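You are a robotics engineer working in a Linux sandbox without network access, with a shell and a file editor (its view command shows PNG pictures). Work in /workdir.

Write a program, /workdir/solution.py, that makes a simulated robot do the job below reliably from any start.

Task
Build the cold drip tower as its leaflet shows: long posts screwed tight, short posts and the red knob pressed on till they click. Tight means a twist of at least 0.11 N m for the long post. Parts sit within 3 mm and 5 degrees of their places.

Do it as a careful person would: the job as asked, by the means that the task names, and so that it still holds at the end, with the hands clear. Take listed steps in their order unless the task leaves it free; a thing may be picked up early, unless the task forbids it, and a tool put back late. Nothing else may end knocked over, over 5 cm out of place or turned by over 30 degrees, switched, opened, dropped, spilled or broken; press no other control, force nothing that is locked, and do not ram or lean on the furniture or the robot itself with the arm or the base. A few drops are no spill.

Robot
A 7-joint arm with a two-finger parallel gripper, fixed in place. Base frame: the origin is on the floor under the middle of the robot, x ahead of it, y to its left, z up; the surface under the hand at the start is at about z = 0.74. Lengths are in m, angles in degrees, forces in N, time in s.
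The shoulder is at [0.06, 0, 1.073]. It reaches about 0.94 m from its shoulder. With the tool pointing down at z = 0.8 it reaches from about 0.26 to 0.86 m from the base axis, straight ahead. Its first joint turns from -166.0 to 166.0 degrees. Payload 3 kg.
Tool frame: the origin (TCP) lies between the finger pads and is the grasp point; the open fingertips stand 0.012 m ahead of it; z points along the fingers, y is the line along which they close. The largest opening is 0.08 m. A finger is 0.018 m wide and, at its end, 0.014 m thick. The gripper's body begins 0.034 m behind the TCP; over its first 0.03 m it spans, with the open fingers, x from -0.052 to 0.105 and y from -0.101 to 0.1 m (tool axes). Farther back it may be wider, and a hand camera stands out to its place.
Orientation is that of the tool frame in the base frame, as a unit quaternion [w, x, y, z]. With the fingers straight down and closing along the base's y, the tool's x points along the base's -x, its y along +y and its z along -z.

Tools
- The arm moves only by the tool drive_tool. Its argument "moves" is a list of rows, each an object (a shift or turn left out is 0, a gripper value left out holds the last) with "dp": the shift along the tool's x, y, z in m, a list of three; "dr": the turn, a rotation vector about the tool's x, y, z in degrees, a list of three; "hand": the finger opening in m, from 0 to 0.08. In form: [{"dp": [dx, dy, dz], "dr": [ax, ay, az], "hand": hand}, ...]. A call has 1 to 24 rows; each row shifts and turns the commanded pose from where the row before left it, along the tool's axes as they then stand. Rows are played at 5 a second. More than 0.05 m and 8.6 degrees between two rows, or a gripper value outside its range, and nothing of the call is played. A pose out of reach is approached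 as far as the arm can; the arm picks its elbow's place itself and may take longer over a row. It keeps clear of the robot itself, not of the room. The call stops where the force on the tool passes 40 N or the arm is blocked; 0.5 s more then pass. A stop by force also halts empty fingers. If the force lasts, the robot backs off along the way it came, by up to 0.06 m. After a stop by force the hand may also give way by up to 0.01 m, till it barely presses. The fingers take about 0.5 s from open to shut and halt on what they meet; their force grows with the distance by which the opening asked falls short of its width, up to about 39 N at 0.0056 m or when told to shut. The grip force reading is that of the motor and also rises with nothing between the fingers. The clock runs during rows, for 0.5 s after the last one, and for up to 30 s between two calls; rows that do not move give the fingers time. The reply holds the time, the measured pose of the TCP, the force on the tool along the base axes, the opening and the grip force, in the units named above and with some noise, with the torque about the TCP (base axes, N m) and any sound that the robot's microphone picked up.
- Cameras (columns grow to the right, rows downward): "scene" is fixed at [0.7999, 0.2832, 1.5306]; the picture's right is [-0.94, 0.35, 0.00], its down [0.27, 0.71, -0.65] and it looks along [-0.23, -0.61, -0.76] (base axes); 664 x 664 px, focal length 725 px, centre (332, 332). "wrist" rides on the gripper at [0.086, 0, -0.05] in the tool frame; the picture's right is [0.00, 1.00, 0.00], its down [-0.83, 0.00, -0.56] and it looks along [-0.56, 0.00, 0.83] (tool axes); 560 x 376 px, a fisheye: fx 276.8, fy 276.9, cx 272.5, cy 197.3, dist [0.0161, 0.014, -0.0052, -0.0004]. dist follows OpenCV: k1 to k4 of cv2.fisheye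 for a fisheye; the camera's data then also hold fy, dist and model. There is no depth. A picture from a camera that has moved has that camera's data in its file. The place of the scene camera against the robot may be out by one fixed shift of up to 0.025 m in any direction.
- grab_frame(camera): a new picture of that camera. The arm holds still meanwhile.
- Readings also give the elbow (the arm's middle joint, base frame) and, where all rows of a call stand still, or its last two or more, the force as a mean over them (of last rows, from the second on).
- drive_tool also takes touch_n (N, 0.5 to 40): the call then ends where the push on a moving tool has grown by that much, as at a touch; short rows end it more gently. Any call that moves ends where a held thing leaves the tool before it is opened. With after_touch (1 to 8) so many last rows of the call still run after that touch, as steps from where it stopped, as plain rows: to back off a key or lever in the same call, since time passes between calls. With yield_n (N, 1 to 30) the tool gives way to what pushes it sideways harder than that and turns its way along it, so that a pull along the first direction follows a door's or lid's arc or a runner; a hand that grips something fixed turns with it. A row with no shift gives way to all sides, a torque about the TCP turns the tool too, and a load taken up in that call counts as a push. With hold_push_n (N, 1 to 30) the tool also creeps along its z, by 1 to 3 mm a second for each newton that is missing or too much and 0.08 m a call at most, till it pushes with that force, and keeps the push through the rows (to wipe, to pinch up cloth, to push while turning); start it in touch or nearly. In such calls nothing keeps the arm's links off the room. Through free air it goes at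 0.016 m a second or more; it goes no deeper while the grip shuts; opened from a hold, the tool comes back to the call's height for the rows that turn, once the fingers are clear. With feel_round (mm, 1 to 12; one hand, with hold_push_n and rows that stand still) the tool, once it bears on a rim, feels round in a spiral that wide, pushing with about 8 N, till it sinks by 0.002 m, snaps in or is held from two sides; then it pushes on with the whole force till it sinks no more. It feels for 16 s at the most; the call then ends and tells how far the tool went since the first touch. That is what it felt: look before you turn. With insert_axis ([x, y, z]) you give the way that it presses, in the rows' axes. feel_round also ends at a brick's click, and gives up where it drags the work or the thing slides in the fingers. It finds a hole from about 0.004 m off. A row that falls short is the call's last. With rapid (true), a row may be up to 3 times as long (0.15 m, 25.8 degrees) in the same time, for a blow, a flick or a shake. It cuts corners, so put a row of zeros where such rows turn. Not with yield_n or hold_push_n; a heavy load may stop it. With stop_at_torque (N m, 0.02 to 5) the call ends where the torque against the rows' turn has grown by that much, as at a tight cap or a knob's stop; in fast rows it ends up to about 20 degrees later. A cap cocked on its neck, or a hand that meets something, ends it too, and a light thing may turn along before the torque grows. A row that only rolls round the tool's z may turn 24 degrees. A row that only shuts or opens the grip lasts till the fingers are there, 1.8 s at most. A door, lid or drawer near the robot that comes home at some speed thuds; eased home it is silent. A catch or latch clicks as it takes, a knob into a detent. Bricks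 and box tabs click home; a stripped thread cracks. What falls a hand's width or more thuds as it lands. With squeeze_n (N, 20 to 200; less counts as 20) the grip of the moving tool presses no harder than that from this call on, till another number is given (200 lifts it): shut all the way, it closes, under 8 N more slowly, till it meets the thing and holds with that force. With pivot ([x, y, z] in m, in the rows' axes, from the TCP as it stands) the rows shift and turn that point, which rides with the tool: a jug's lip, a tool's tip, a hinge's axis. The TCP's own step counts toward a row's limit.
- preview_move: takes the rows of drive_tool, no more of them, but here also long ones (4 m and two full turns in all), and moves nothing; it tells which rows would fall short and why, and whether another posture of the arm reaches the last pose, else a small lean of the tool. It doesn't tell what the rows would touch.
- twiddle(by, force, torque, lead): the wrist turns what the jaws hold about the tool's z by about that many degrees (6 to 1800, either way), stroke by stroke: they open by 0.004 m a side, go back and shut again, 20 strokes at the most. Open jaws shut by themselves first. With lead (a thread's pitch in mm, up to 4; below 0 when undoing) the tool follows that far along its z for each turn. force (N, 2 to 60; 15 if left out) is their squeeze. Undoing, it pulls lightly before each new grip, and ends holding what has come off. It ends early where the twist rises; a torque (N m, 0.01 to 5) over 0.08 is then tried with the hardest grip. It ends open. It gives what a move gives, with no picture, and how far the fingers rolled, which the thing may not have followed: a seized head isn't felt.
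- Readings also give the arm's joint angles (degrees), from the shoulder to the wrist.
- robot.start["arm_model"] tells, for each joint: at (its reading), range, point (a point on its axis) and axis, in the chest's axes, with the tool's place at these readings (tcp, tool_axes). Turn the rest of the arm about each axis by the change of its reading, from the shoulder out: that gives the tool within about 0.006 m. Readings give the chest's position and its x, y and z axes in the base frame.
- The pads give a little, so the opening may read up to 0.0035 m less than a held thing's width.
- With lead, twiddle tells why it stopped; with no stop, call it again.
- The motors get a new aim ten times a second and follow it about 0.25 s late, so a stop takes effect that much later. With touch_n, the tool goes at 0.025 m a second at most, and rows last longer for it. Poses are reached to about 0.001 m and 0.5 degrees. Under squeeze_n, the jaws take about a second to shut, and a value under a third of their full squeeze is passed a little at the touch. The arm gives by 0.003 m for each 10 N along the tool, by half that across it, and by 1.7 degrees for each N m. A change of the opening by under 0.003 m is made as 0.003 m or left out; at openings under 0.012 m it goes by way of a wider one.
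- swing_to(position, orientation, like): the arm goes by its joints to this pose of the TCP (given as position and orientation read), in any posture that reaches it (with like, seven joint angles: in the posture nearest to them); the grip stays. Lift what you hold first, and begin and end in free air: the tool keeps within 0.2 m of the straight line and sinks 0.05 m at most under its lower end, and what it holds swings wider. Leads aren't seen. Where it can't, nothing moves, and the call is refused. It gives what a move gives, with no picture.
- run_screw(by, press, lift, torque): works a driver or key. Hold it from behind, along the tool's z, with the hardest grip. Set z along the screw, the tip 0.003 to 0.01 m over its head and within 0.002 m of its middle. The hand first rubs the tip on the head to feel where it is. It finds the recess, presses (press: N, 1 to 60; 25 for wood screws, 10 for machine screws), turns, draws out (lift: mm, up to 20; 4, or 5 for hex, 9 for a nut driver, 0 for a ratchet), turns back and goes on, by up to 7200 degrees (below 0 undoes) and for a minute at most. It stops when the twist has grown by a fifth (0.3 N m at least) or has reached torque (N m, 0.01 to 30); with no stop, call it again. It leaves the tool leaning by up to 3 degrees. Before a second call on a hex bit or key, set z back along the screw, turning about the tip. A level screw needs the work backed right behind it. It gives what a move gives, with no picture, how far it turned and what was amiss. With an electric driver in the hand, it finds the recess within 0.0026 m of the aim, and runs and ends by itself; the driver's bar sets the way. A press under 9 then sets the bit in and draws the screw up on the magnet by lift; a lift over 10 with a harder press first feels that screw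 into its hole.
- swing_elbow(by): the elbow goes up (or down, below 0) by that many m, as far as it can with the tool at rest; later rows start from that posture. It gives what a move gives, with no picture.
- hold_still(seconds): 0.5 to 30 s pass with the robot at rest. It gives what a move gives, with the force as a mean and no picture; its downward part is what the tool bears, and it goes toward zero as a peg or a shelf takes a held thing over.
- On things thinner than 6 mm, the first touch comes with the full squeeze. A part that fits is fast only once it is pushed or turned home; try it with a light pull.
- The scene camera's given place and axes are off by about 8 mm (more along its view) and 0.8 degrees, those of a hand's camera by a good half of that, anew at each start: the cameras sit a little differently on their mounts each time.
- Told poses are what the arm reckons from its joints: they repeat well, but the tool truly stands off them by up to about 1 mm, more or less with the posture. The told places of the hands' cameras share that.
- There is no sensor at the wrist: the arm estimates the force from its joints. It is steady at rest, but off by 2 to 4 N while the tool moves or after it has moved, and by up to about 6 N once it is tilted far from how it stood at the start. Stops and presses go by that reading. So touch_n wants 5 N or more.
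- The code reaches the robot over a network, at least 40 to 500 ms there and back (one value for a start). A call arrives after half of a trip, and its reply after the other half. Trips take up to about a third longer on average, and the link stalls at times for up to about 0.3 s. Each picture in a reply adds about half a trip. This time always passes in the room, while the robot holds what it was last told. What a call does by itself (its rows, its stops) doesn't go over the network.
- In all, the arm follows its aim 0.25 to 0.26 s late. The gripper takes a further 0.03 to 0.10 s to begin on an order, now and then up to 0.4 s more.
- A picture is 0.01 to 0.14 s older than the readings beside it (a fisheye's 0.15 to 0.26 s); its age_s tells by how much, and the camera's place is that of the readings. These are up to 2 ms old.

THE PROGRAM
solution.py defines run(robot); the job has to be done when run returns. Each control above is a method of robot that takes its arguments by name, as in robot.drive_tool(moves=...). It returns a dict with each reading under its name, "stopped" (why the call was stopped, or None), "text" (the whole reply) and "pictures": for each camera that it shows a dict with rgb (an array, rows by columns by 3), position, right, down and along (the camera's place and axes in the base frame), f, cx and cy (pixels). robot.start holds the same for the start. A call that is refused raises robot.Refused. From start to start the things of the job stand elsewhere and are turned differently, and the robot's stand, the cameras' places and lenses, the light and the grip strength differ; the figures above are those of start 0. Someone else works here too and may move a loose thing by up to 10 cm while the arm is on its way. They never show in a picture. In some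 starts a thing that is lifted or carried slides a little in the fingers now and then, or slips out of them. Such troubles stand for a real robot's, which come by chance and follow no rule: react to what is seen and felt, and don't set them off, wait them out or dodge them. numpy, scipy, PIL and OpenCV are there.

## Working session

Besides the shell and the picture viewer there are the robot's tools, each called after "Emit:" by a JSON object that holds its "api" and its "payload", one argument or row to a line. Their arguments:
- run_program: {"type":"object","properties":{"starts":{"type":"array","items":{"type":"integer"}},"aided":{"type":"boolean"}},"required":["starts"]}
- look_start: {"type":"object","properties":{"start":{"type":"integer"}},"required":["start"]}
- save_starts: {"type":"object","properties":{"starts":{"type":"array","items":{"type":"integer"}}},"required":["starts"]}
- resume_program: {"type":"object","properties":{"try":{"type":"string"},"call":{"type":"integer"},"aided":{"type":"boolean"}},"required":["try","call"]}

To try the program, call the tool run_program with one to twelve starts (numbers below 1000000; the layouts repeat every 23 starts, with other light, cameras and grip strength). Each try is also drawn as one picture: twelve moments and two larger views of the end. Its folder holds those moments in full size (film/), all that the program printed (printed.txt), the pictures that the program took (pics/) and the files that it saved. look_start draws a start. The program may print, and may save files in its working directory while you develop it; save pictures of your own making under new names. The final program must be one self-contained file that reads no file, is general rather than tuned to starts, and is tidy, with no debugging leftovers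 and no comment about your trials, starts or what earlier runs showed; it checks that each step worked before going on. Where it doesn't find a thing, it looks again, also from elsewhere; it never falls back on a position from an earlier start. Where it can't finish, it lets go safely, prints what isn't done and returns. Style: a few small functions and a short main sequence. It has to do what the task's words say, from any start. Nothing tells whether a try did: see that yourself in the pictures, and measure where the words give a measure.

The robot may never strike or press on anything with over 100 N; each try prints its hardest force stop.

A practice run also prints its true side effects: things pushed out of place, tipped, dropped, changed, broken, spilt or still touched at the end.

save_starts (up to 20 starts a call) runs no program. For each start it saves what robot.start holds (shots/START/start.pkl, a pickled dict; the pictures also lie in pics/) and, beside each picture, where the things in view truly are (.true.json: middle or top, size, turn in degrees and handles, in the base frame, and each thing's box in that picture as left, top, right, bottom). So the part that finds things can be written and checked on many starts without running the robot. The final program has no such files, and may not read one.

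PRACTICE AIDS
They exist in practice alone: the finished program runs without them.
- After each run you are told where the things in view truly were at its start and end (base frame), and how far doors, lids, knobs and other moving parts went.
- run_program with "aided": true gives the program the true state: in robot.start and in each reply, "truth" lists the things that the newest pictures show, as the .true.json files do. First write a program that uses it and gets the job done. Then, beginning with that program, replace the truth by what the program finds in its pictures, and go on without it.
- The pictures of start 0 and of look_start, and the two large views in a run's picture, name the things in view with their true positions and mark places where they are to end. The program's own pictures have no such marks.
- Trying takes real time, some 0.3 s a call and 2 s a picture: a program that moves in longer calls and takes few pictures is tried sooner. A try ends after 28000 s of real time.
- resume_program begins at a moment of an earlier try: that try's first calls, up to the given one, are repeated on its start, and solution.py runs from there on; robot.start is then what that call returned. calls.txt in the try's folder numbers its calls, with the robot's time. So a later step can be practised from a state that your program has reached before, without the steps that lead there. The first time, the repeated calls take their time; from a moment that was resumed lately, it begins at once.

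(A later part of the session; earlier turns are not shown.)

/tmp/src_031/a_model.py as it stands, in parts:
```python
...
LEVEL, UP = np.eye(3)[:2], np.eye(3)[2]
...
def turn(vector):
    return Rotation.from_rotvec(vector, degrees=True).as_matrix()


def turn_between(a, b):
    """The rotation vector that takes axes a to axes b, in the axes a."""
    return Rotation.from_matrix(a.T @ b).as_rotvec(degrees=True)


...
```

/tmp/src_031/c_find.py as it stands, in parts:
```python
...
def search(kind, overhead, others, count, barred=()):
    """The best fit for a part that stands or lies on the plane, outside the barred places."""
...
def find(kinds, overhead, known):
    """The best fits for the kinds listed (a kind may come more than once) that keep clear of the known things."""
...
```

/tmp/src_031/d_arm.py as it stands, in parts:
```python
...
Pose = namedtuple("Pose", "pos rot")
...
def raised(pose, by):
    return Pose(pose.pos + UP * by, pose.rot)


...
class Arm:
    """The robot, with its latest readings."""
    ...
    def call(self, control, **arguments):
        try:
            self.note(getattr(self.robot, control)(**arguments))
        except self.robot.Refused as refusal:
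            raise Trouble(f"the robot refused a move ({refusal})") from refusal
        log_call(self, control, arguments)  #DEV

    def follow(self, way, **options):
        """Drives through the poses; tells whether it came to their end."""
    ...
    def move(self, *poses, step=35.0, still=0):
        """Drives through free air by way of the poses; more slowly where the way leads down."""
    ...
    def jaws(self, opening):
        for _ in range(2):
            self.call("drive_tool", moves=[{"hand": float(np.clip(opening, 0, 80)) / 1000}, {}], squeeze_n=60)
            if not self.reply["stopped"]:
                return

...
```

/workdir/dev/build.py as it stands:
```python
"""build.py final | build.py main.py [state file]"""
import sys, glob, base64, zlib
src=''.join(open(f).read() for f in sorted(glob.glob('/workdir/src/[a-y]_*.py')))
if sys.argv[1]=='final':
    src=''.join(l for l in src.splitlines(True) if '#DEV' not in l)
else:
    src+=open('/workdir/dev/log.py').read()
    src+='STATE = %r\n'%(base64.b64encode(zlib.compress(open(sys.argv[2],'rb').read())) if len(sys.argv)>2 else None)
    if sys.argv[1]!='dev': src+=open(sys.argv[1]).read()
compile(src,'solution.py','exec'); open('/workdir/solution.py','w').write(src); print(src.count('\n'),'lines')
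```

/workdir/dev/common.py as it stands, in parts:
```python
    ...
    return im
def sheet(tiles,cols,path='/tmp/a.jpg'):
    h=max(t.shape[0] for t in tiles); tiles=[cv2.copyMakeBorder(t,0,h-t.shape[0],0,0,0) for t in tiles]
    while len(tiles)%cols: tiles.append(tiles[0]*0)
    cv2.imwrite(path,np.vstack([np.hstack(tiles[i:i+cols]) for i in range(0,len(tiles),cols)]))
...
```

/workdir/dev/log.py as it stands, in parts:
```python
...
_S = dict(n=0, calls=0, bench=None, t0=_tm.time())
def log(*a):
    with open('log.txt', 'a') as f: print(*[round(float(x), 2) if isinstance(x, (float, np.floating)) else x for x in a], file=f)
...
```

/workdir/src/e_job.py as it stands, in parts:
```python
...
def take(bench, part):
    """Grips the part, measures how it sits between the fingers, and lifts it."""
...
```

```bash
cd /workdir; for s in 413 412; do echo "#### $s"; awk '/STATE.* rod/{f=1} /STATE.* knob/{f=0} f' runs/034_start$s/log.txt | grep -E "STATE|placed|rod top|down|FELT|TROUBLE|grip|SLID|carrier|tower|view" | awk '/view/{v=$2;next} {print "v"v, $0}' | cut -c1-90 | head -42; done; echo; for s in 411 412; do grep -B6 -A3 "passed its" runs/034_start$s/log.txt | cut -c1-240; done
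```

```text
#### 413
v == STATE call 342 rod real 825
v100   grip 0.62 0.62 0.49 [ 0.2 -0.1  1. ]
v100   tower 0.59 [-0.2 -0.3] 0.14
v100   carrier 0.55 [0.1 0.1]
v100   down [ 0.  -0.2  0.8]
v101   tower 0.65 [-1.1 -1.5] -0.06
v101   placed 0.72 [-1.   0.2 -0. ] 2.12
v101 == STATE call 361 lid real 866
v105   grip 0.49 0.48 0.44 [-0.  -0.2  0.3]
v105   down [ 0.2 -0.1  0.2]
v110   grip 0.47 0.47 0.47 [ 0.3  0.2 -0.1]
v110   tower 0.65 [-0.3  0.3] -0.07
v110   carrier 0.56 [ 0.5 -0.7]
v110   rod top 0.39 0.4 [-0.9  1.5  0. ]
v110   down [ 0.3  1.8 24.1]
v110   down [-1.5 -0.4  9.9]
v110   FELT
v110   down [-1.5 -0.1  6.5]
v110   TROUBLE the lid does not go into its place
v111   SLID 0.17 0.24 0.31 [ 0.   0.  -4.2]
v111   down [ 1.1  0.2 10.4]
v115 == STATE call 412 lid real 1032
v119   grip 0.5 0.5 0.5 [0.5 0.1 0.1]
v119   tower 0.68 [-1.5 -1.3] 0.09
v119   carrier 0.52 [-1.6 -0.5]
v119   rod top 0.34 0.34 [ 0.7  2.4 -0. ]
v119   down [0.5 1.2 8.2]
v119   down [0.6 1.1 7.9]
v119   FELT
v119   down [-0.9  0.2  7.8]
v119   TROUBLE the lid does not go into its place
v120   SLID 0.18 0.26 0.4 [-0.   0.1 -4.5]
v120   down [-0.  -0.4  8.7]
v124 == STATE call 446 lid real 1177
v128   grip 0.48 0.48 0.43 [ 0.5 -0.1  0.1]
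v128   tower 0.68 [-1.6 -1.6] 0.08
v128   carrier 0.52 [0.1 0.1]
v128   rod top 0.21 0.3 [ 1.2  0.5 -0. ]
v128   down [ 0.6 -0.9 16.8]
v128   down [ 0.1 -0.7 10.7]
v128   FELT
v128   down [-1.4 -1.7  7.2]
#### 412
v == STATE call 445 rod real 923
v126   SLID 0.55 0.58 0.57 [-0.1  0.1  3.9]
v126   tower 0.55 [-0.2  0.3] 0.02
v126   carrier 0.53 [-0.  -0.1]
v126   down [1.1 0.6 4.1]
v126   down [0.8 0.5 4.1]
v126   FELT
v126   down [ 1.7 -1.9  2.3]
v127   tower 0.55 [ 0.4 -1.5] 0.45
v127   placed 0.73 [1.4 0.2 0. ] 0.58
v127 == STATE call 466 lid real 1036
v131   grip 0.53 0.52 0.51 [0.1 0.  0.4]
v131   down [ 0.8 -1.1  0. ]
v136   grip 0.45 0.45 0.51 [-0.1  0.1  0.2]
v136   tower 0.62 [-0.3 -0.1] 0.07
v136   carrier 0.5 [-1.1 -1.2]
v136   rod top 0.34 0.58 [ 7.7  4.  -0. ]
v136   down [ 7.4  3.3 23.9]
v136   down [ 7.5  3.5 23.8]
v136   FELT
v136   down [7.3 3.7 6.3]
v136   TROUBLE the lid does not go into its place
v137   grip 0.57 0.56 0.57 [ 0.2 -0.1  0.9]
v137   down [ 0.9 -0.6  0.9]
v141 == STATE call 518 lid real 1155
v145   grip 0.46 0.46 0.47 [ 0.1 -0.  -0.2]
v145   tower 0.57 [-0.4 -1.2] 0.35
v145   carrier 0.51 [-0.1 -0.1]
v145   rod top 0.36 0.52 [ 2.4  0.3 -0. ]
v145   down [ 2.9  0.7 24. ]
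v145   down [ 3.3  0.4 23.2]
v145   FELT
v145   down [ 2.7 -1.1 17.4]
v145   TROUBLE the lid does not go into its place
v146   SLID 0.1 0.21 0.37 [ 0.1 -0.  -5.6]
v146   down [ 0.2 -0.4  8.1]
v150 == STATE call 555 lid real 1291
v154   grip 0.46 0.46 0.49 [ 0.1 -0.1  0. ]
v154   tower 0.59 [-0.2 -1.8] 0.45
v154   carrier 0.52 [0.1 0. ]
v154   rod top 0.34 0.63 [7.3 4.7 0. ]
v154   down [3.2 1.4 6.3]

    #322 t880 drive {'moves': 2} [457.3  -9.6 858.2] F [-1.1, 0.7, 1.7] w 37.7  
    view 92
  seen 0.82 [ 0.3  0.4 -0. ]
    #325 t884 drive {'moves': 10, 'touch_n': 7} [456.5  -9.  798.3] F [-0.4, 0.6, 0.3] w 37.7  
    view 93
  at [-0.3  0.2  0.3] 0.77 [-0.2  0.1 -0. ]
    #327 t885 drive {'moves': 2} [457.2  -8.8 798.7] F [0.4, -1.9, 0.8] w 19.7  stopped in row 1: the force on the tool passed its limit at 79 N (the readings are from after the stop); the commanded pose is now the measured one
    #328 t886 drive {'moves': 2} [457.1  -8.8 798.7] F [0.2, -1.9, 0.6] w 14.9  
    view 94
  shut 0.7 [-0.4  0.9 -0. ]
    #352 t910 drive {'moves': 2} [ 395.2 -202.9  857.6] F [-1.8, -0.9, 1.5] w 36.9  
    view 98
  seen 0.71 [ 1.3  0.4 -0. ]
    #355 t914 drive {'moves': 10, 'touch_n': 7} [ 395.9 -202.9  798. ] F [-1.6, -2.2, 1.3] w 36.9  
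    view 99
  at [-0.4 -0.3  0. ] 0.71 [-0.  -0.3  0. ]
    #357 t915 drive {'moves': 2} [ 396.4 -203.3  798.6] F [-1.3, -1.6, 0.1] w 15.1  stopped in row 1: the force on the tool passed its limit at 40 N (the readings are from after the stop); the commanded pose is now the measured one
    #358 t916 drive {'moves': 2} [ 396.5 -203.2  798.5] F [-1.4, -1.5, -0.1] w 15.1  
    view 100
  shut 0.39 [ 1.8 -2.  -0. ]
```

```bash
cd /workdir && python - <<'E'
import glob,re,collections
n=collections.Counter()
for f in sorted(glob.glob('runs/0*/log.txt')):
    L=open(f).read().splitlines(); take=''
    for i,l in enumerate(L):
        if l.startswith('take'): take=l
        if l.startswith('  shut'): n[re.sub(r' \[.*','',take)]+=1
        if 'passed its limit' in l and "'moves': 2}" in l:
            prev=[x for x in L[i-5:i] if x.startswith('    #')][-1:]
            nxt=[x for x in L[i:i+5] if x.startswith('  shut')][:1]
            print(f[5:-8], take[:70], '|', L[i-1][:48], '| w0', [re.search(r' w (\S+)',p)[1] for p in prev], re.search(r' w (\S+)',l)[1], re.search(r'at (\d+ N)',l)[1], nxt)
print(n)
E
grep -A22 "^# 327 " runs/034_start411/full.txt | cut -c1-220
```

```text
014_start0 take short post [-59.  554.2 796.5  45.    0.   -0. ] 19.65 |   at [ 1.  -0.   0.5] [ 0.2 -0.1 -0.1] | w0 ['36.7'] 15.4 40 N []
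017_start3 take short post [ 10.8 430.9 798.   45.    0.   -0. ] 50.31 |     #363 t1078 drive {'moves': 10} [714.3 168.1  | w0 ['15.9'] 15.9 44 N []
020_start1 take carafe [ 11.7 351.6 782.   15.    0.   -0. ] 23.42 |   at [-0.1 -0.   0.4] 0.35 [-2.1  1.5 -0. ] | w0 ['76.2'] 53.4 40 N ['  shut 0.3 [-0.2  1.1 -0.1]']
020_start102 take lid [  6.6 838.5 759.5 148.4 -17.2 -10.3] -1.97 | take lid [  6.6 838.5 759.5 148.4 -17.2 -10.3] - | w0 ['74.4'] 74.4 70 N []
030_start234 take short post [ -5.5 376.6 798.   45.    0.    0. ] 41.43 |   at [ 0.1 -0.2  0.3] 0.77 [-0.6 -0.1  0. ] | w0 ['37.6'] 14.9 56 N ['  shut 0.65 [-0.4 -0.1 -0. ]']
031_start302 take short post [ 12.9 385.5 798.  -30.    0.   -0. ] 22.4 |   at [ 0.   0.4 -0.5] 0.66 [-0.3 -0.3 -0. ] | w0 ['37.0'] 14.8 44 N ['  shut 0.43 [ 0.1  2.  -0. ]']
034_start411 take short post [ -1.4 396.7 798.   45.    0.   -0. ] 42.76 |   at [-0.3  0.2  0.3] 0.77 [-0.2  0.1 -0. ] | w0 ['37.7'] 19.7 79 N ['  shut 0.7 [-0.4  0.9 -0. ]']
034_start412 take short post [-31.2 391.7 798.   45.    0.    0. ] 51.35 |   at [-0.4 -0.3  0. ] 0.71 [-0.  -0.3  0. ] | w0 ['36.9'] 15.1 40 N ['  shut 0.39 [ 1.8 -2.  -0. ]']
Counter({'take long post': 314, 'take short post': 227, 'take spreader': 90, 'take lid': 75, 'take collar': 74, 'take small shelf': 70, 'take carafe': 69, 'take knob': 67, 'take blue glass': 67, 'take coaster': 67, 'take filter': 66, 'take amber glass': 63, 'take rod': 59, 'take large shelf': 52})
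# 327 drive_tool {'moves': 2} 
 time_s: 885.1
position: [0.4572, -0.0088, 0.7987]
orientation: [0.0, -0.371, 0.928, 0.002]
wrist_force: [0.4, -1.9, 0.8]
mean force: [-1.0, 0.96, 1.65]
moment: [0.06, 0.08, 0.03]
grip_width: 0.0197
finger_force: 4.4
joint angles: [6.2, 12.5, -6.0, 155.4, 7.1, 12.3, -50.2]
elbow: [0.2081, 0.0069, 1.364]
joints allow a turn about the tool's z of: [210.0, -210.0]
chest position: [0.0001, -0.0002, 1.073]
chest axes: [[1.0, 0.0, 0.0], [0.0, 1.0, 0.0], [0.0, 0.0, 1.0]]
stops so far: 1, the hardest at 79 N
stopped in row 1: the force on the tool passed its limit at 79 N (the readings are from after the stop); the commanded pose is now the measured one
# 328 drive_tool {'moves': 2} 
 time_s: 886.4
position: [0.4571, -0.0088, 0.7987]
orientation: [0.0, -0.371, 0.928, 0.002]
wrist_force: [0.2, -1.9, 0.6]
mean force: [0.22, -1.87, 0.67]
moment: [0.07, 0.06, 0.05]
```

```bash
cd /workdir/dev && cat > crop.py <<'E'
"""crop.py cols x0 x1 y0 y1 zoom run:v1,v2 ..."""
import pickle,cv2,numpy as np,sys,glob
cols,x0,x1,y0,y1=map(int,sys.argv[1:6]); z=float(sys.argv[6]); ims=[]
for a in sys.argv[7:]:
    r,vs=a.split(':')
    for n in map(int,vs.split(',')):
        d=pickle.load(open('/workdir/runs/%s/v%03d.pk'%(r,n),'rb')); im=cv2.imdecode(d['rgb'],1)[...,::-1]
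        im=cv2.resize(im[y0:y1,x0:x1],None,fx=z,fy=z,interpolation=cv2.INTER_CUBIC)
        cv2.putText(im,'%s:%d'%(r[-3:],n),(4,16),0,0.55,(0,255,255),2); ims.append(im)
while len(ims)%cols: ims.append(0*ims[0])
cv2.imwrite('/tmp/a.jpg',np.vstack([np.hstack(ims[i:i+cols]) for i in range(0,len(ims),cols)]))
E
python crop.py 4 170 380 110 340 1.7 034_start413:100,101,110,119 034_start412:126,127,136,145 034_start411:93,94 034_start412:99,100
```

```text
(no output)
```

View /tmp/a.jpg

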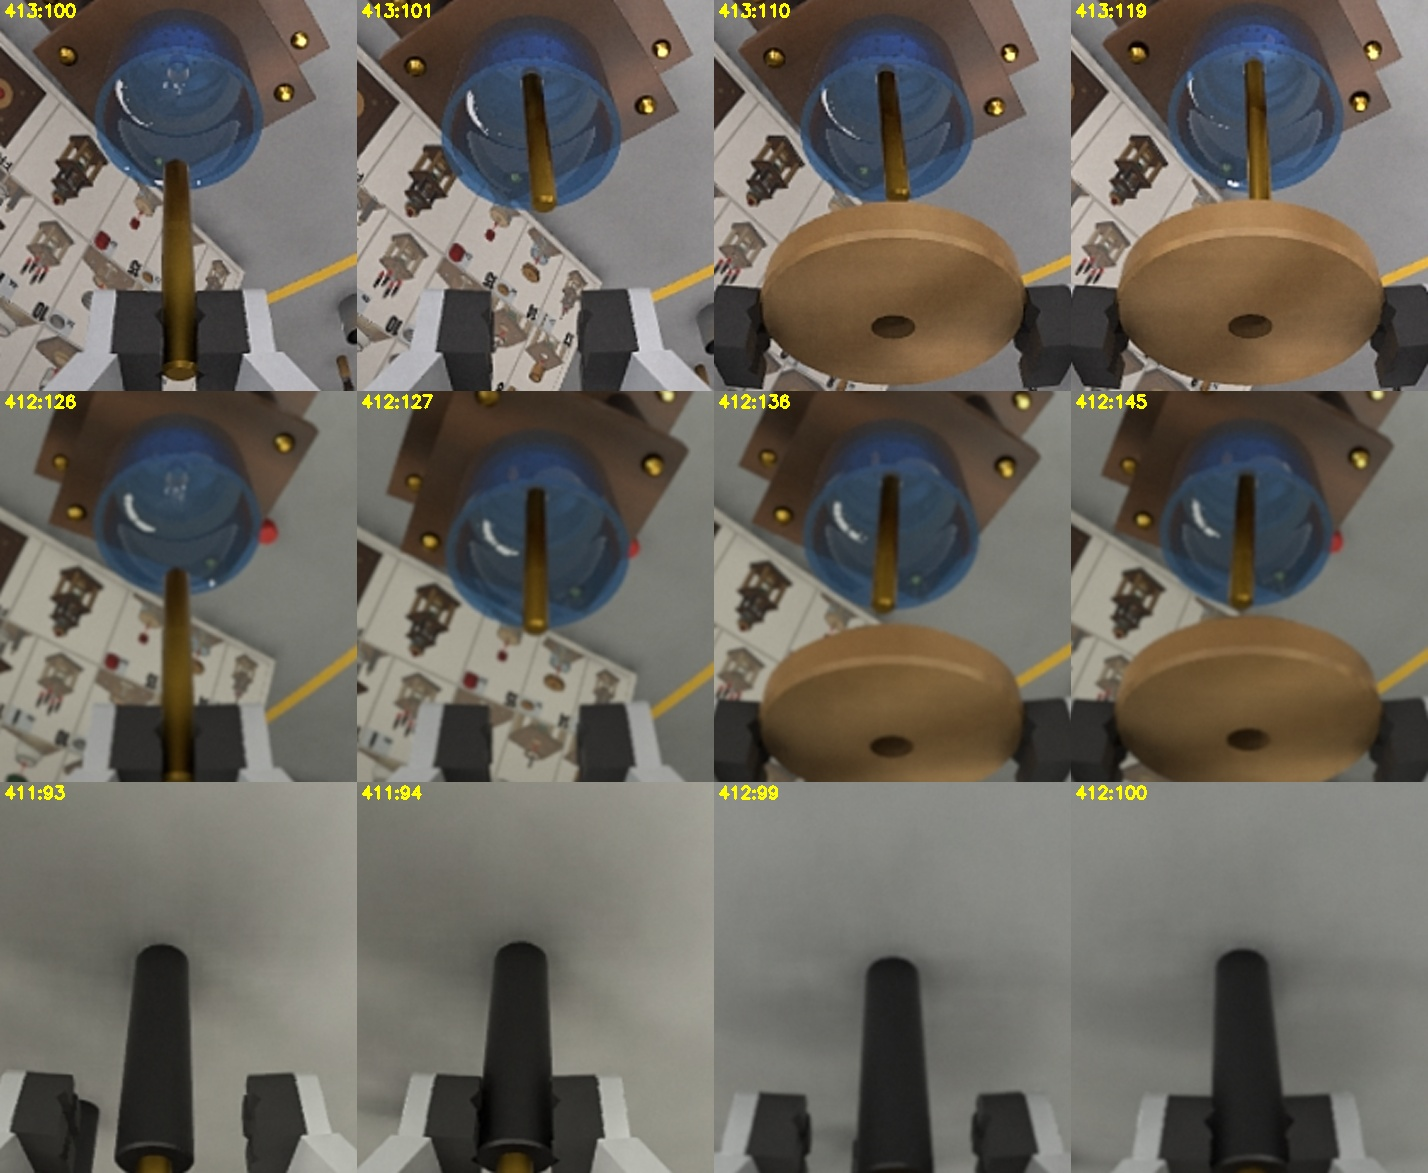

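```bash
cd /workdir && python - <<'E'
import glob,re,collections
n=collections.Counter()
for f in sorted(glob.glob('runs/0*/log.txt')):
    L=open(f).read().splitlines(); take=''
    for i,l in enumerate(L):
        if l.startswith('take'): take=l
        if l.startswith('  shut') and take:
            c=[float(x) for x in re.search(r'\[(.*)\]',take)[1].split()]
            n[('short' if 'short' in take else 'other', min(int(c[1]//25*25),500))]+=1
print(sorted(n.items()))
E
sed -n 324,330p runs/034_start411/calls.txt | cut -c1-200; ls runs/034_start411/*.st | tr '\n' ' '
cat > dev/m26.py <<'E'
def run(robot):
    arm = Arm(robot); out = []
    for i in range(25):
        t = arm.reply['time_s']
        arm.call("drive_tool", moves=[{"hand": 0.0}, {}], squeeze_n=60)
        s = arm.reply['stopped'] or ''
        out.append('%.1f/%.1f%s' % (arm.reply['time_s'] - t, arm.width, s[s.find(' at '):][:9]))
        arm.jaws(37)
    print(*out)
E
python dev/build.py dev/m26.py
```

```text
[(('other', 325), 1), (('other', 350), 15), (('other', 375), 20), (('other', 400), 21), (('other', 425), 32), (('other', 450), 38), (('other', 475), 36), (('other', 500), 970), (('short', 325), 3), (('short', 350), 5), (('short', 375), 22), (('short', 400), 18), (('short', 425), 38), (('short', 450), 45), (('short', 475), 45), (('short', 500), 51)]
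324 881.0 s drive_tool
325 883.7 s drive_tool
326 883.9 s grab_frame
327 885.1 s drive_tool
328 886.4 s drive_tool
329 886.6 s grab_frame
330 888.3 s drive_tool
runs/034_start411/s024.st runs/034_start411/s060.st runs/034_start411/s077.st runs/034_start411/s095.st runs/034_start411/s115.st runs/034_start411/s134.st runs/034_start411/s152.st runs/034_start411/s170.st runs/034_start411/s188.st runs/034_start411/s225.st runs/034_start411/s263.st runs/034_start411/s282.st runs/034_start411/s299.st runs/034_start411/s319.st runs/034_start411/s339.st runs/034_start411/s357.st runs/034_start411/s375.st runs/034_start411/s411.st runs/034_start411/s430.st runs/034_start411/s468.st runs/034_start411/s488.st 1859 lines
```

Emit:
{"api": "resume_program", "payload": {
  "try": "034_start411",
  "call": 326
}}

```text
start 411: the program ran to its end; ended at 950 s after 50 calls; force stops 1, the hardest at 79 N; side effects: none; picture: runs/035_start411/film.png
truly, at the start (base frame, m): drip tower base middle [0.669, 0.215, 0.758], turned -94.0 degrees; cork coaster middle [0.452, 0.241, 0.744], turned -31.0 degrees; glass carafe middle [0.604, 0.383, 0.77], turned 9.0 degrees; carafe collar middle [0.532, 0.532, 0.748], turned -12.0 degrees; large shelf middle [0.641, 0.043, 0.75], turned -12.0 degrees; amber grounds glass middle [0.735, 0.581, 0.768], turned -103.0 degrees; filter disc middle [0.716, 0.489, 0.761], turned 164.0 degrees; spreader dish middle [0.45, 0.634, 0.747], turned -143.0 degrees; small shelf middle [0.744, 0.4, 0.745], turned -78.0 degrees; blue water glass middle [0.634, 0.593, 0.768], turned -114.0 degrees; valve rod middle [0.688, -0.127, 0.781], turned -77.0 degrees; water glass lid middle [0.934, -0.054, 0.747], turned -119.0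 degrees; long post middle [0.753, 0.106, 0.799], turned 97.0 degrees; long post middle [0.824, 0.036, 0.799], turned 53.0 degrees; long post middle [0.81, -0.054, 0.799], turned 89.0 degrees; long post middle [0.753, -0.141, 0.799], turned 86.0 degrees
truly, at the end (base frame, m): drip tower base middle [0.669, 0.214, 0.758], turned -94.0 degrees; cork coaster middle [0.669, 0.215, 0.766], turned -50.0 degrees; glass carafe middle [0.67, 0.214, 0.8], turned -10.0 degrees; carafe collar middle [0.67, 0.214, 0.831], turned -31.0 degrees; large shelf middle [0.668, 0.214, 0.878], turned -4.0 degrees; amber grounds glass middle [0.668, 0.214, 0.885], turned 74.0 degrees; spreader dish middle [0.668, 0.213, 0.915], turned -177.0 degrees; small shelf middle [0.744, 0.4, 0.745], turned -78.0 degrees; blue water glass middle [0.634, 0.593, 0.768], turned -114.0 degrees; valve rod middle [0.688, -0.127, 0.781], turned -77.0 degrees; water glass lid middle [0.934, -0.054, 0.747], turned -119.0 degrees; long post middle [0.716, 0.16, 0.822], turned 114.0 degrees; long post middle [0.615, 0.167, 0.822], turned 99.0 degrees; long post middle [0.622, 0.269, 0.822], turned 120.0 degrees; long post middle [0.723, 0.262, 0.822], turned 112.0 degrees; short post middle [0.704, 0.245, 0.916], turned 39.0 degrees
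1.2/14.9 at 79 N  1.3/14.9 1.4/14.9 1.3/15.4 1.3/15.4 1.3/15.4 1.3/15.1 1.5/15.1 1.4/15.1 1.3/15.1 1.3/15.1 1.4/15.1 1.3/15.1 1.3/15.1 1.4/14.9 1.4/14.9 1.4/15.1 1.3/14.9 1.3/14.9 1.3/14.9 1.3/14.9 1.4/14.9 1.4/14.9 1.4/14.9 1.3/14.9
```

```bash
cd /workdir && cat > dev/m26.py <<'E'
def run(robot):
    arm = Arm(robot); rng = np.random.default_rng(1); home = arm.pose
    def shut(o, sq):
        arm.call("drive_tool", moves=[{"hand": o / 1000}, {}], squeeze_n=sq)
        s = arm.reply['stopped'] or ''
        return [s[s.find(' at '):][4:9]] if s else []
    ways = {'soft': [(0, 20), (0, 60)], 'now': [(0, 60)], 'stage': [(20, 60), (0, 60)]}
    res = {k: [] for k in ways}
    for i in range(60):
        for k, w in ways.items():
            for o, sq in w: res[k] += shut(o, sq)
            if not 13 < arm.width < 17: print('lost', i, arm.width); print(res); return
            arm.jaws(37)
            d = np.clip(home.pos - arm.pose.pos, -0.5, 0.5) + home.rot @ (rng.uniform(-1.2, 1.2, 3) * [0.5, 1, 0.3])
            arm.follow([Pose(arm.pose.pos + d, home.rot)] * 2)
    print(res)
E
python dev/build.py dev/m26.py
```

```text
1866 lines
```

Emit:
{"api": "resume_program", "payload": {
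  "try": "034_start411",
  "call": 326
}}

```text
start 411: the program ran to its end; ended at 1758 s after 660 calls; force stops 3, the hardest at 494 N; side effects: none; picture: runs/036_start411/film.png
truly, at the start (base frame, m): drip tower base middle [0.669, 0.215, 0.758], turned -94.0 degrees; cork coaster middle [0.452, 0.241, 0.744], turned -31.0 degrees; glass carafe middle [0.604, 0.383, 0.77], turned 9.0 degrees; carafe collar middle [0.532, 0.532, 0.748], turned -12.0 degrees; large shelf middle [0.641, 0.043, 0.75], turned -12.0 degrees; amber grounds glass middle [0.735, 0.581, 0.768], turned -103.0 degrees; filter disc middle [0.716, 0.489, 0.761], turned 164.0 degrees; spreader dish middle [0.45, 0.634, 0.747], turned -143.0 degrees; small shelf middle [0.744, 0.4, 0.745], turned -78.0 degrees; blue water glass middle [0.634, 0.593, 0.768], turned -114.0 degrees; valve rod middle [0.688, -0.127, 0.781], turned -77.0 degrees; water glass lid middle [0.934, -0.054, 0.747], turned -119.0 degrees; long post middle [0.753, 0.106, 0.799], turned 97.0 degrees; long post middle [0.824, 0.036, 0.799], turned 53.0 degrees; long post middle [0.81, -0.054, 0.799], turned 89.0 degrees; long post middle [0.753, -0.141, 0.799], turned 86.0 degrees
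truly, at the end (base frame, m): drip tower base middle [0.669, 0.214, 0.758], turned -94.0 degrees; cork coaster middle [0.669, 0.215, 0.766], turned -50.0 degrees; glass carafe middle [0.67, 0.214, 0.8], turned -10.0 degrees; carafe collar middle [0.67, 0.214, 0.831], turned -31.0 degrees; large shelf middle [0.668, 0.214, 0.878], turned -4.0 degrees; amber grounds glass middle [0.668, 0.214, 0.885], turned 74.0 degrees; spreader dish middle [0.668, 0.213, 0.915], turned -177.0 degrees; small shelf middle [0.744, 0.4, 0.745], turned -78.0 degrees; blue water glass middle [0.634, 0.593, 0.768], turned -114.0 degrees; valve rod middle [0.688, -0.127, 0.781], turned -77.0 degrees; water glass lid middle [0.934, -0.054, 0.747], turned -119.0 degrees; long post middle [0.716, 0.16, 0.822], turned 114.0 degrees; long post middle [0.615, 0.167, 0.822], turned 99.0 degrees; long post middle [0.622, 0.269, 0.822], turned 120.0 degrees; long post middle [0.723, 0.262, 0.822], turned 112.0 degrees; short post middle [0.704, 0.245, 0.916], turned 39.0 degrees
{'soft': ['47 N '], 'now': [], 'stage': ['494 N', '40 N ']}
```

```bash
cd /workdir && grep -B1 -A1 "passed its" runs/036_start411/log.txt | cut -c1-170; cat > dev/m26.py <<'E'
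def cycles(arm, name, n, rng):
    home, res, done = arm.pose, [], 0
    while done < n:
        rows, at = [], home.rot.T @ (arm.pose.pos - home.pos)
        for i in range(8):
            d = np.clip(-at, -0.5, 0.5) + rng.uniform(-1.2, 1.2, 3) * [0.5, 1, 0.3]; at = at + d
            rows += [{"hand": 0.03}, {"dp": (d / 1000).tolist()}, {"hand": 0.0}]
        arm.call("drive_tool", moves=rows, squeeze_n=60)
        s = arm.reply['stopped'] or ''
        if s: res.append(s[15:17] + s[s.find(' at '):][3:9]); done += int(s[15:17].strip(':')) // 3
        else: done += 8
        if not s and not 13 < arm.width < 17: print('lost'); break
    print(name, done, res, arm.reply['joint angles'], round(_tm.time() - _S['t0']))
    arm.jaws(30); arm.move(home, step=3, still=2)
def run(robot):
    arm = Arm(robot); rng = np.random.default_rng(2); home = arm.pose
    cycles(arm, 'now', 240, rng)
    arm.move(raised(home, -9), step=3, still=2); cycles(arm, 'lower', 240, rng)
    arm.move(Pose(home.pos, home.rot @ turn([0, 22, 0])), step=3, still=2); cycles(arm, 'tilt', 240, rng)
    arm.move(home, step=3, still=2); arm.jaws(0); there = Pose(home.pos + [70, -40, 0], home.rot)
    arm.move(raised(home, 90), raised(there, 90), raised(there, 10), step=10); arm.move(there, step=1, still=2)
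    cycles(arm, 'far', 240, rng)
E
python - <<'E'
import pickle,numpy as np
d=pickle.load(open('/workdir/runs/034_start411/s319.st','rb'))
print([(k,p[:2].round().tolist()) for k,p,r in d['loose']])
E
python dev/build.py dev/m26.py
```

```text
    #208 t1159 drive {'moves': 2} [456.8  -8.6 798.1] F [-0.7, -1.0, 0.7] w 37.4  
    #210 t1162 drive {'moves': 2} [455.4  -8.1 798.9] F [-1.4, 0.0, 2.1] w 15.1  stopped in row 2: the force on the tool passed its limit at 47 N (the readings are from a
    #211 t1164 drive {'moves': 2} [455.4  -8.  798.9] F [-0.6, 0.1, 0.2] w 14.6  
--
    #349 t1347 drive {'moves': 2} [455.8  -8.8 798.4] F [-1.3, 0.4, 0.5] w 20.4  
    #350 t1348 drive {'moves': 2} [456.7  -9.3 799.9] F [0.1, -1.3, 4.1] w 16.8  stopped in row 1: the force on the tool passed its limit at 494 N (the readings are from 
    #351 t1349 drive {'moves': 2} [455.9  -8.8 798.2] F [-0.4, -1.3, 0.3] w 37.0  
--
    #470 t1507 drive {'moves': 2} [455.3  -8.7 797.7] F [-0.1, -1.5, 1.5] w 19.7  
    #471 t1508 drive {'moves': 2} [455.2  -8.2 799.1] F [0.0, 0.5, 1.2] w 14.9  stopped in row 2: the force on the tool passed its limit at 40 N (the readings are from af
    #472 t1509 drive {'moves': 2} [455.3  -8.2 798.8] F [0.0, 0.1, 0.8] w 37.0  
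[('short post', [457.0, -10.0]), ('short post', [536.0, 18.0]), ('small shelf', [744.0, 400.0]), ('knob', [556.0, -92.0]), ('lid', [934.0, -54.0]), ('rod', [688.0, -128.0]), ('blue glass', [634.0, 594.0]), ('stand', [687.0, -128.0])]
1872 lines
```

Emit:
{"api": "resume_program", "payload": {
  "try": "034_start411",
  "call": 326
}}

```text
start 411: the program ran to its end; ended at 1771 s after 115 calls; force stops 3, the hardest at 40 N; side effects: none; picture: runs/037_start411/film.png
truly, at the start (base frame, m): drip tower base middle [0.669, 0.215, 0.758], turned -94.0 degrees; cork coaster middle [0.452, 0.241, 0.744], turned -31.0 degrees; glass carafe middle [0.604, 0.383, 0.77], turned 9.0 degrees; carafe collar middle [0.532, 0.532, 0.748], turned -12.0 degrees; large shelf middle [0.641, 0.043, 0.75], turned -12.0 degrees; amber grounds glass middle [0.735, 0.581, 0.768], turned -103.0 degrees; filter disc middle [0.716, 0.489, 0.761], turned 164.0 degrees; spreader dish middle [0.45, 0.634, 0.747], turned -143.0 degrees; small shelf middle [0.744, 0.4, 0.745], turned -78.0 degrees; blue water glass middle [0.634, 0.593, 0.768], turned -114.0 degrees; valve rod middle [0.688, -0.127, 0.781], turned -77.0 degrees; water glass lid middle [0.934, -0.054, 0.747], turned -119.0 degrees; long post middle [0.753, 0.106, 0.799], turned 97.0 degrees; long post middle [0.824, 0.036, 0.799], turned 53.0 degrees; long post middle [0.81, -0.054, 0.799], turned 89.0 degrees; long post middle [0.753, -0.141, 0.799], turned 86.0 degrees
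truly, at the end (base frame, m): drip tower base middle [0.669, 0.214, 0.758], turned -94.0 degrees; cork coaster middle [0.669, 0.215, 0.766], turned -50.0 degrees; glass carafe middle [0.67, 0.214, 0.8], turned -10.0 degrees; carafe collar middle [0.67, 0.214, 0.831], turned -31.0 degrees; large shelf middle [0.668, 0.214, 0.878], turned -4.0 degrees; amber grounds glass middle [0.668, 0.214, 0.885], turned 74.0 degrees; spreader dish middle [0.668, 0.213, 0.915], turned -177.0 degrees; small shelf middle [0.744, 0.4, 0.745], turned -78.0 degrees; blue water glass middle [0.634, 0.593, 0.768], turned -114.0 degrees; valve rod middle [0.688, -0.127, 0.781], turned -77.0 degrees; water glass lid middle [0.934, -0.054, 0.747], turned -119.0 degrees; long post middle [0.716, 0.16, 0.822], turned 114.0 degrees; long post middle [0.615, 0.167, 0.822], turned 99.0 degrees; long post middle [0.622, 0.269, 0.822], turned 120.0 degrees; long post middle [0.723, 0.262, 0.822], turned 112.0 degrees; short post middle [0.704, 0.245, 0.916], turned 39.0 degrees
now 240 ['24 40 N '] [8.0, 12.5, -7.7, 155.5, 7.3, 12.1, -50.1] 168
lower 247 ['15 40 N ', '6: 40 N '] [5.9, 14.2, -5.4, 155.3, 6.4, 10.6, -49.4] 338
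tilt 240 [] [23.3, 17.0, -19.5, 144.4, -13.9, 37.4, -27.1] 534
lost
far 64 [] [7.1, 19.8, -11.1, 142.0, 9.8, 18.9, -56.3] 604
```

```bash
cd /workdir && cat > dev/jump.py <<'E'
import glob,re,collections,numpy as np
rows=[]
def pos(l): return np.array([float(x) for x in re.search(r'\} \[([^\]]*)\]',l)[1].split()])
def frc(l): return np.array([float(x) for x in re.search(r'F \[([^\]]*)\]',l)[1].split(',')])
for f in sorted(glob.glob('runs/0*/log.txt')):
    L=open(f).read().splitlines(); take=''
    for i,l in enumerate(L):
        if l.startswith('take'): take=l
        if l.startswith('  at [') and take and i+1<len(L) and "'moves': 2}" in L[i+1]:
            prev=[x for x in L[i-4:i] if x.startswith('    #')]
            if not prev: continue
            c=[float(x) for x in re.search(r'\[(.*)\]',take)[1].split()]
            rows.append((re.sub(r' \[.*','',take)[5:],c,pos(L[i+1]),pos(L[i+1])-pos(prev[-1]),frc(L[i+1])-frc(prev[-1]),f[5:-8],'passed' in L[i+1]))
print(len(rows), np.percentile([np.linalg.norm(r[3]) for r in rows],[50,90,95,99]))
for r in sorted(rows,key=lambda r:-np.linalg.norm(r[3]))[:26]: print(r[0],np.round(r[1][1:]).astype(int).tolist(),r[2][:2].round(),r[3].round(1),r[4].round(1),r[5],r[6] or '')
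L=open('runs/036_start411/log.txt').read().splitlines()
d=np.array([pos(b)-pos(a) for a,b in zip(L,L[1:]) if float(re.search(r' w (\S+)',a)[1])<25 and float(re.search(r' w (\S+)',b)[1])<17.5]); print(np.sort(np.linalg.norm(d,axis=1)).round(1)[-14:], len(d))
E
python dev/jump.py
```

```text
1691 [0.14142136 0.50990195 0.6745267  1.14455231]
small shelf [662, 757, 54, 26, -32] [603. 379.] [0.1 1.3 2.3] [-0.9  4.3  3.3] 017_start12 
small shelf [855, 757, 158, -28, -11] [784. 454.] [0.6 0.2 2.5] [0.6 0.4 3.2] 018_start5 
small shelf [854, 757, -22, -26, -10] [782. 456.] [0.1 0.7 2.3] [0.7 1.1 2.9] 031_start304 
small shelf [666, 757, 52, 28, -30] [607. 381.] [-0.6  2.2  0.7] [-0.1  1.3  1.3] 017_start12 
short post [393, 798, 45, 0, 0] [449.  59.] [ 0.6 -0.1  1.5] [-0.8 -0.4  2.9] 020_start102 
short post [555, 798, 30, 0, 0] [ 527. -298.] [ 0.2 -0.1  1.4] [ 0.2 -0.1  4.2] 029_start230 
short post [430, 798, 15, 0, 0] [ 451. -184.] [ 0.6 -0.3  1.2] [-0.6  0.3  2.3] 026_start14 
long post [619, 757, 36, 40, -25] [ 610. -286.] [ 0.9 -0.9 -0.4] [-1.3  1.1  0.9] 019_start22 
amber glass [648, 788, 45, 0, 0] [569. 403.] [-0.4  1.2  0.4] [ 1.  -0.5  3.3] 018_start12 
short post [386, 798, -30, 0, 0] [436.  87.] [0.2 0.  1.3] [-0.6 -0.8  0.3] 031_start302 True
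carafe [709, 782, 45, 0, 0] [555. 507.] [ 0.   0.1 -1.3] [-0.4  0.2  0.4] 020_start12 
short post [473, 798, 45, 0, 0] [ 470. -235.] [-0.2 -0.1  1.2] [1.1 1.  2.2] 029_start248 
short post [554, 796, 45, 0, 0] [ 347. -475.] [ 0.1 -0.5  1.1] [-0.1 -0.2  0.5] 014_start0 True
short post [447, 798, 45, 0, 0] [493. 110.] [ 0.4 -0.9  0.7] [-0.1  0.   1.1] 018_start20 
short post [459, 798, 75, 0, 0] [519. -17.] [-0.1 -0.4  1.1] [0.2 0.3 2.8] 029_start237 
rod [646, 812, 150, 0, 0] [ 682. -169.] [-1.1 -0.2  0.3] [-0.6 -0.6  0. ] 027_start17 
short post [514, 798, 45, 0, 0] [570. -68.] [-0.1 -0.3 -1.1] [ 0.1 -0.3  0. ] 017_start5 
small shelf [790, 754, -24, 0, 0] [719. 437.] [-0.7  0.9  0.1] [-0.4  0.1 -1.2] 017_start12 
short post [476, 798, 45, 0, 0] [ 508. -162.] [ 0.3  0.  -1.1] [-0.2  0.1  0.4] 026_start15 
short post [521, 798, 15, 0, 0] [579. -38.] [-0.2 -0.1 -1.1] [-0.5 -2.2 -1.9] 032_start301 
coaster [724, 756, 30, 0, 0] [765. 167.] [-0.1  1.1  0.1] [ 0.9 -0.7  0.4] 023_start102 
carafe [404, 782, 45, 0, 0] [421. 181.] [ 0.9 -0.6  0.2] [-0.4  0.9 -0.4] 030_start248 
long post [739, 837, 75, 0, 0] [799.  14.] [ 0.9 -0.6  0.1] [ 0.4  0.3 -0.2] 034_start417 
large shelf [677, 754, 27, 0, 0] [ 661. -312.] [-0.4  0.  -1. ] [-1.5 -0.3  0. ] 030_start251 
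collar [565, 758, 30, 0, 0] [526. 320.] [ 0.1  0.2 -1. ] [ 0.   0.  -0.3] 023_start6 
blue glass [696, 788, 45, 0, 0] [ 736. -166.] [-0.2  0.1 -1. ] [ 0.   0.4 -0.6] 029_start230 
[0.2 0.2 0.3 0.3 0.4 0.4 0.4 0.5 0.5 0.7 0.9 1.  1.5 1.8] 120
```

```bash
cd /workdir && cat > dev/m26.py <<'E'
def cycles(arm, name, n, rng, sq=60, to=0.0):
    home, res, jumps = arm.pose, [], []
    for i in range(n):
        at = home.rot.T @ (arm.pose.pos - home.pos)
        d = np.clip(-at, -1.5, 1.5) * [1, 0.4, 1] + rng.uniform(-0.8, 0.8, 3) * [1, 1, 0.4]
        arm.call("drive_tool", moves=[{"hand": 0.028}, {"dp": (d / 1000).tolist(), "dr": turn_between(arm.pose.rot, home.rot).tolist()}, {}], squeeze_n=sq)
        p = arm.pose.pos
        arm.call("drive_tool", moves=[{"hand": to}], squeeze_n=sq)
        s = arm.reply['stopped'] or ''
        if s: res.append(s[s.find(' at '):][4:9])
        elif not 13 < arm.width < 17: print('lost', arm.width); return False
        jumps.append(arm.pose.pos[2] - p[2])
    print(name, len(jumps), res, np.sort(jumps)[::-1][:10], round(_tm.time() - _S['t0']))
    arm.jaws(30); arm.move(home, step=3, still=2); return True
def run(robot):
    arm = Arm(robot); rng = np.random.default_rng(3); home = arm.pose
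    for name, dz, rv, kw in [('now', 0, [0, 0, 0], {}), ('tilt10', 0, [0, 10, 0], {}), ('lower', -9, [0, 0, 0], {}), ('to13', 0, [0, 0, 0], dict(to=0.013)),
                             ('sq200', 0, [0, 0, 0], dict(sq=200)), ('sq20', 0, [0, 0, 0], dict(sq=20))]:
        arm.move(Pose(home.pos + UP * dz, home.rot @ turn(rv)), step=3, still=2)
        if not cycles(arm, name, 160, rng, **kw): break
E
python dev/build.py dev/m26.py
```

```text
1870 lines
```

Emit:
{"api": "resume_program", "payload": {
  "try": "034_start411",
  "call": 326
}}

```text
start 411: the program ran to its end; ended at 1996 s after 837 calls; force stops 3, the hardest at 40 N; side effects: none; picture: runs/038_start411/film.png
truly, at the start (base frame, m): drip tower base middle [0.669, 0.215, 0.758], turned -94.0 degrees; cork coaster middle [0.452, 0.241, 0.744], turned -31.0 degrees; glass carafe middle [0.604, 0.383, 0.77], turned 9.0 degrees; carafe collar middle [0.532, 0.532, 0.748], turned -12.0 degrees; large shelf middle [0.641, 0.043, 0.75], turned -12.0 degrees; amber grounds glass middle [0.735, 0.581, 0.768], turned -103.0 degrees; filter disc middle [0.716, 0.489, 0.761], turned 164.0 degrees; spreader dish middle [0.45, 0.634, 0.747], turned -143.0 degrees; small shelf middle [0.744, 0.4, 0.745], turned -78.0 degrees; blue water glass middle [0.634, 0.593, 0.768], turned -114.0 degrees; valve rod middle [0.688, -0.127, 0.781], turned -77.0 degrees; water glass lid middle [0.934, -0.054, 0.747], turned -119.0 degrees; long post middle [0.753, 0.106, 0.799], turned 97.0 degrees; long post middle [0.824, 0.036, 0.799], turned 53.0 degrees; long post middle [0.81, -0.054, 0.799], turned 89.0 degrees; long post middle [0.753, -0.141, 0.799], turned 86.0 degrees
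truly, at the end (base frame, m): drip tower base middle [0.669, 0.214, 0.758], turned -94.0 degrees; cork coaster middle [0.669, 0.215, 0.766], turned -50.0 degrees; glass carafe middle [0.67, 0.214, 0.8], turned -10.0 degrees; carafe collar middle [0.67, 0.214, 0.831], turned -31.0 degrees; large shelf middle [0.668, 0.214, 0.878], turned -4.0 degrees; amber grounds glass middle [0.668, 0.214, 0.885], turned 74.0 degrees; spreader dish middle [0.668, 0.213, 0.915], turned -177.0 degrees; small shelf middle [0.744, 0.4, 0.745], turned -78.0 degrees; blue water glass middle [0.634, 0.593, 0.768], turned -114.0 degrees; valve rod middle [0.688, -0.127, 0.781], turned -77.0 degrees; water glass lid middle [0.934, -0.054, 0.747], turned -119.0 degrees; long post middle [0.716, 0.16, 0.822], turned 114.0 degrees; long post middle [0.615, 0.167, 0.822], turned 99.0 degrees; long post middle [0.622, 0.269, 0.822], turned 120.0 degrees; long post middle [0.723, 0.262, 0.822], turned 112.0 degrees; short post middle [0.704, 0.245, 0.916], turned 39.0 degrees
now 160 ['40 N ', '40 N ', '40 N '] [1.3 1.1 1.  0.9 0.8 0.7 0.5 0.5 0.5 0.4] 332
tilt10 160 [] [0.8 0.4 0.3 0.3 0.3 0.2 0.2 0.2 0.1 0.1] 673
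lost 0.0
```

```bash
cd /workdir && python - <<'E'
s=open('dev/m26.py').read()
a=s.index("[('now'"); b=s.index(":\n        arm.move(Pose(home.pos + UP * dz")
s=s[:a]+"[('tilt2.5', 0, [0, 2.5, 0], {}), ('tilt5', 0, [0, 5, 0], {}), ('higher', 5, [0, 0, 0], {}), ('sq200', 0, [0, 0, 0], dict(sq=200)), ('to13', 0, [0, 0, 0], dict(to=0.0135, sq=200)), ('sq20', 0, [0, 0, 0], dict(sq=20))]"+s[b:]
open('dev/m26.py','w').write(s)
E
python dev/build.py dev/m26.py
```

```text
1869 lines
```

Emit:
{"api": "resume_program", "payload": {
  "try": "034_start411",
  "call": 326
}}

```text
start 411: the program ran to its end; ended at 1831 s after 715 calls; force stops 1, the hardest at 41 N; side effects: none; picture: runs/039_start411/film.png
truly, at the start (base frame, m): drip tower base middle [0.669, 0.215, 0.758], turned -94.0 degrees; cork coaster middle [0.452, 0.241, 0.744], turned -31.0 degrees; glass carafe middle [0.604, 0.383, 0.77], turned 9.0 degrees; carafe collar middle [0.532, 0.532, 0.748], turned -12.0 degrees; large shelf middle [0.641, 0.043, 0.75], turned -12.0 degrees; amber grounds glass middle [0.735, 0.581, 0.768], turned -103.0 degrees; filter disc middle [0.716, 0.489, 0.761], turned 164.0 degrees; spreader dish middle [0.45, 0.634, 0.747], turned -143.0 degrees; small shelf middle [0.744, 0.4, 0.745], turned -78.0 degrees; blue water glass middle [0.634, 0.593, 0.768], turned -114.0 degrees; valve rod middle [0.688, -0.127, 0.781], turned -77.0 degrees; water glass lid middle [0.934, -0.054, 0.747], turned -119.0 degrees; long post middle [0.753, 0.106, 0.799], turned 97.0 degrees; long post middle [0.824, 0.036, 0.799], turned 53.0 degrees; long post middle [0.81, -0.054, 0.799], turned 89.0 degrees; long post middle [0.753, -0.141, 0.799], turned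 86.0 degrees
truly, at the end (base frame, m): drip tower base middle [0.669, 0.214, 0.758], turned -94.0 degrees; cork coaster middle [0.669, 0.215, 0.766], turned -50.0 degrees; glass carafe middle [0.67, 0.214, 0.8], turned -10.0 degrees; carafe collar middle [0.67, 0.214, 0.831], turned -31.0 degrees; large shelf middle [0.668, 0.214, 0.878], turned -4.0 degrees; amber grounds glass middle [0.668, 0.214, 0.885], turned 74.0 degrees; spreader dish middle [0.668, 0.213, 0.915], turned -177.0 degrees; small shelf middle [0.744, 0.4, 0.745], turned -78.0 degrees; blue water glass middle [0.634, 0.593, 0.768], turned -114.0 degrees; valve rod middle [0.688, -0.127, 0.781], turned -77.0 degrees; water glass lid middle [0.934, -0.054, 0.747], turned -119.0 degrees; long post middle [0.716, 0.16, 0.822], turned 114.0 degrees; long post middle [0.615, 0.167, 0.822], turned 99.0 degrees; long post middle [0.622, 0.269, 0.822], turned 120.0 degrees; long post middle [0.723, 0.262, 0.822], turned 112.0 degrees; short post middle [0.704, 0.245, 0.916], turned 39.0 degrees
tilt2.5 160 ['41 N '] [1.5 1.1 0.9 0.9 0.9 0.7 0.6 0.5 0.5 0.4] 333
tilt5 160 [] [0.7 0.3 0.2 0.2 0.2 0.1 0.1 0.1 0.1 0.1] 667
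lost 0.0
```

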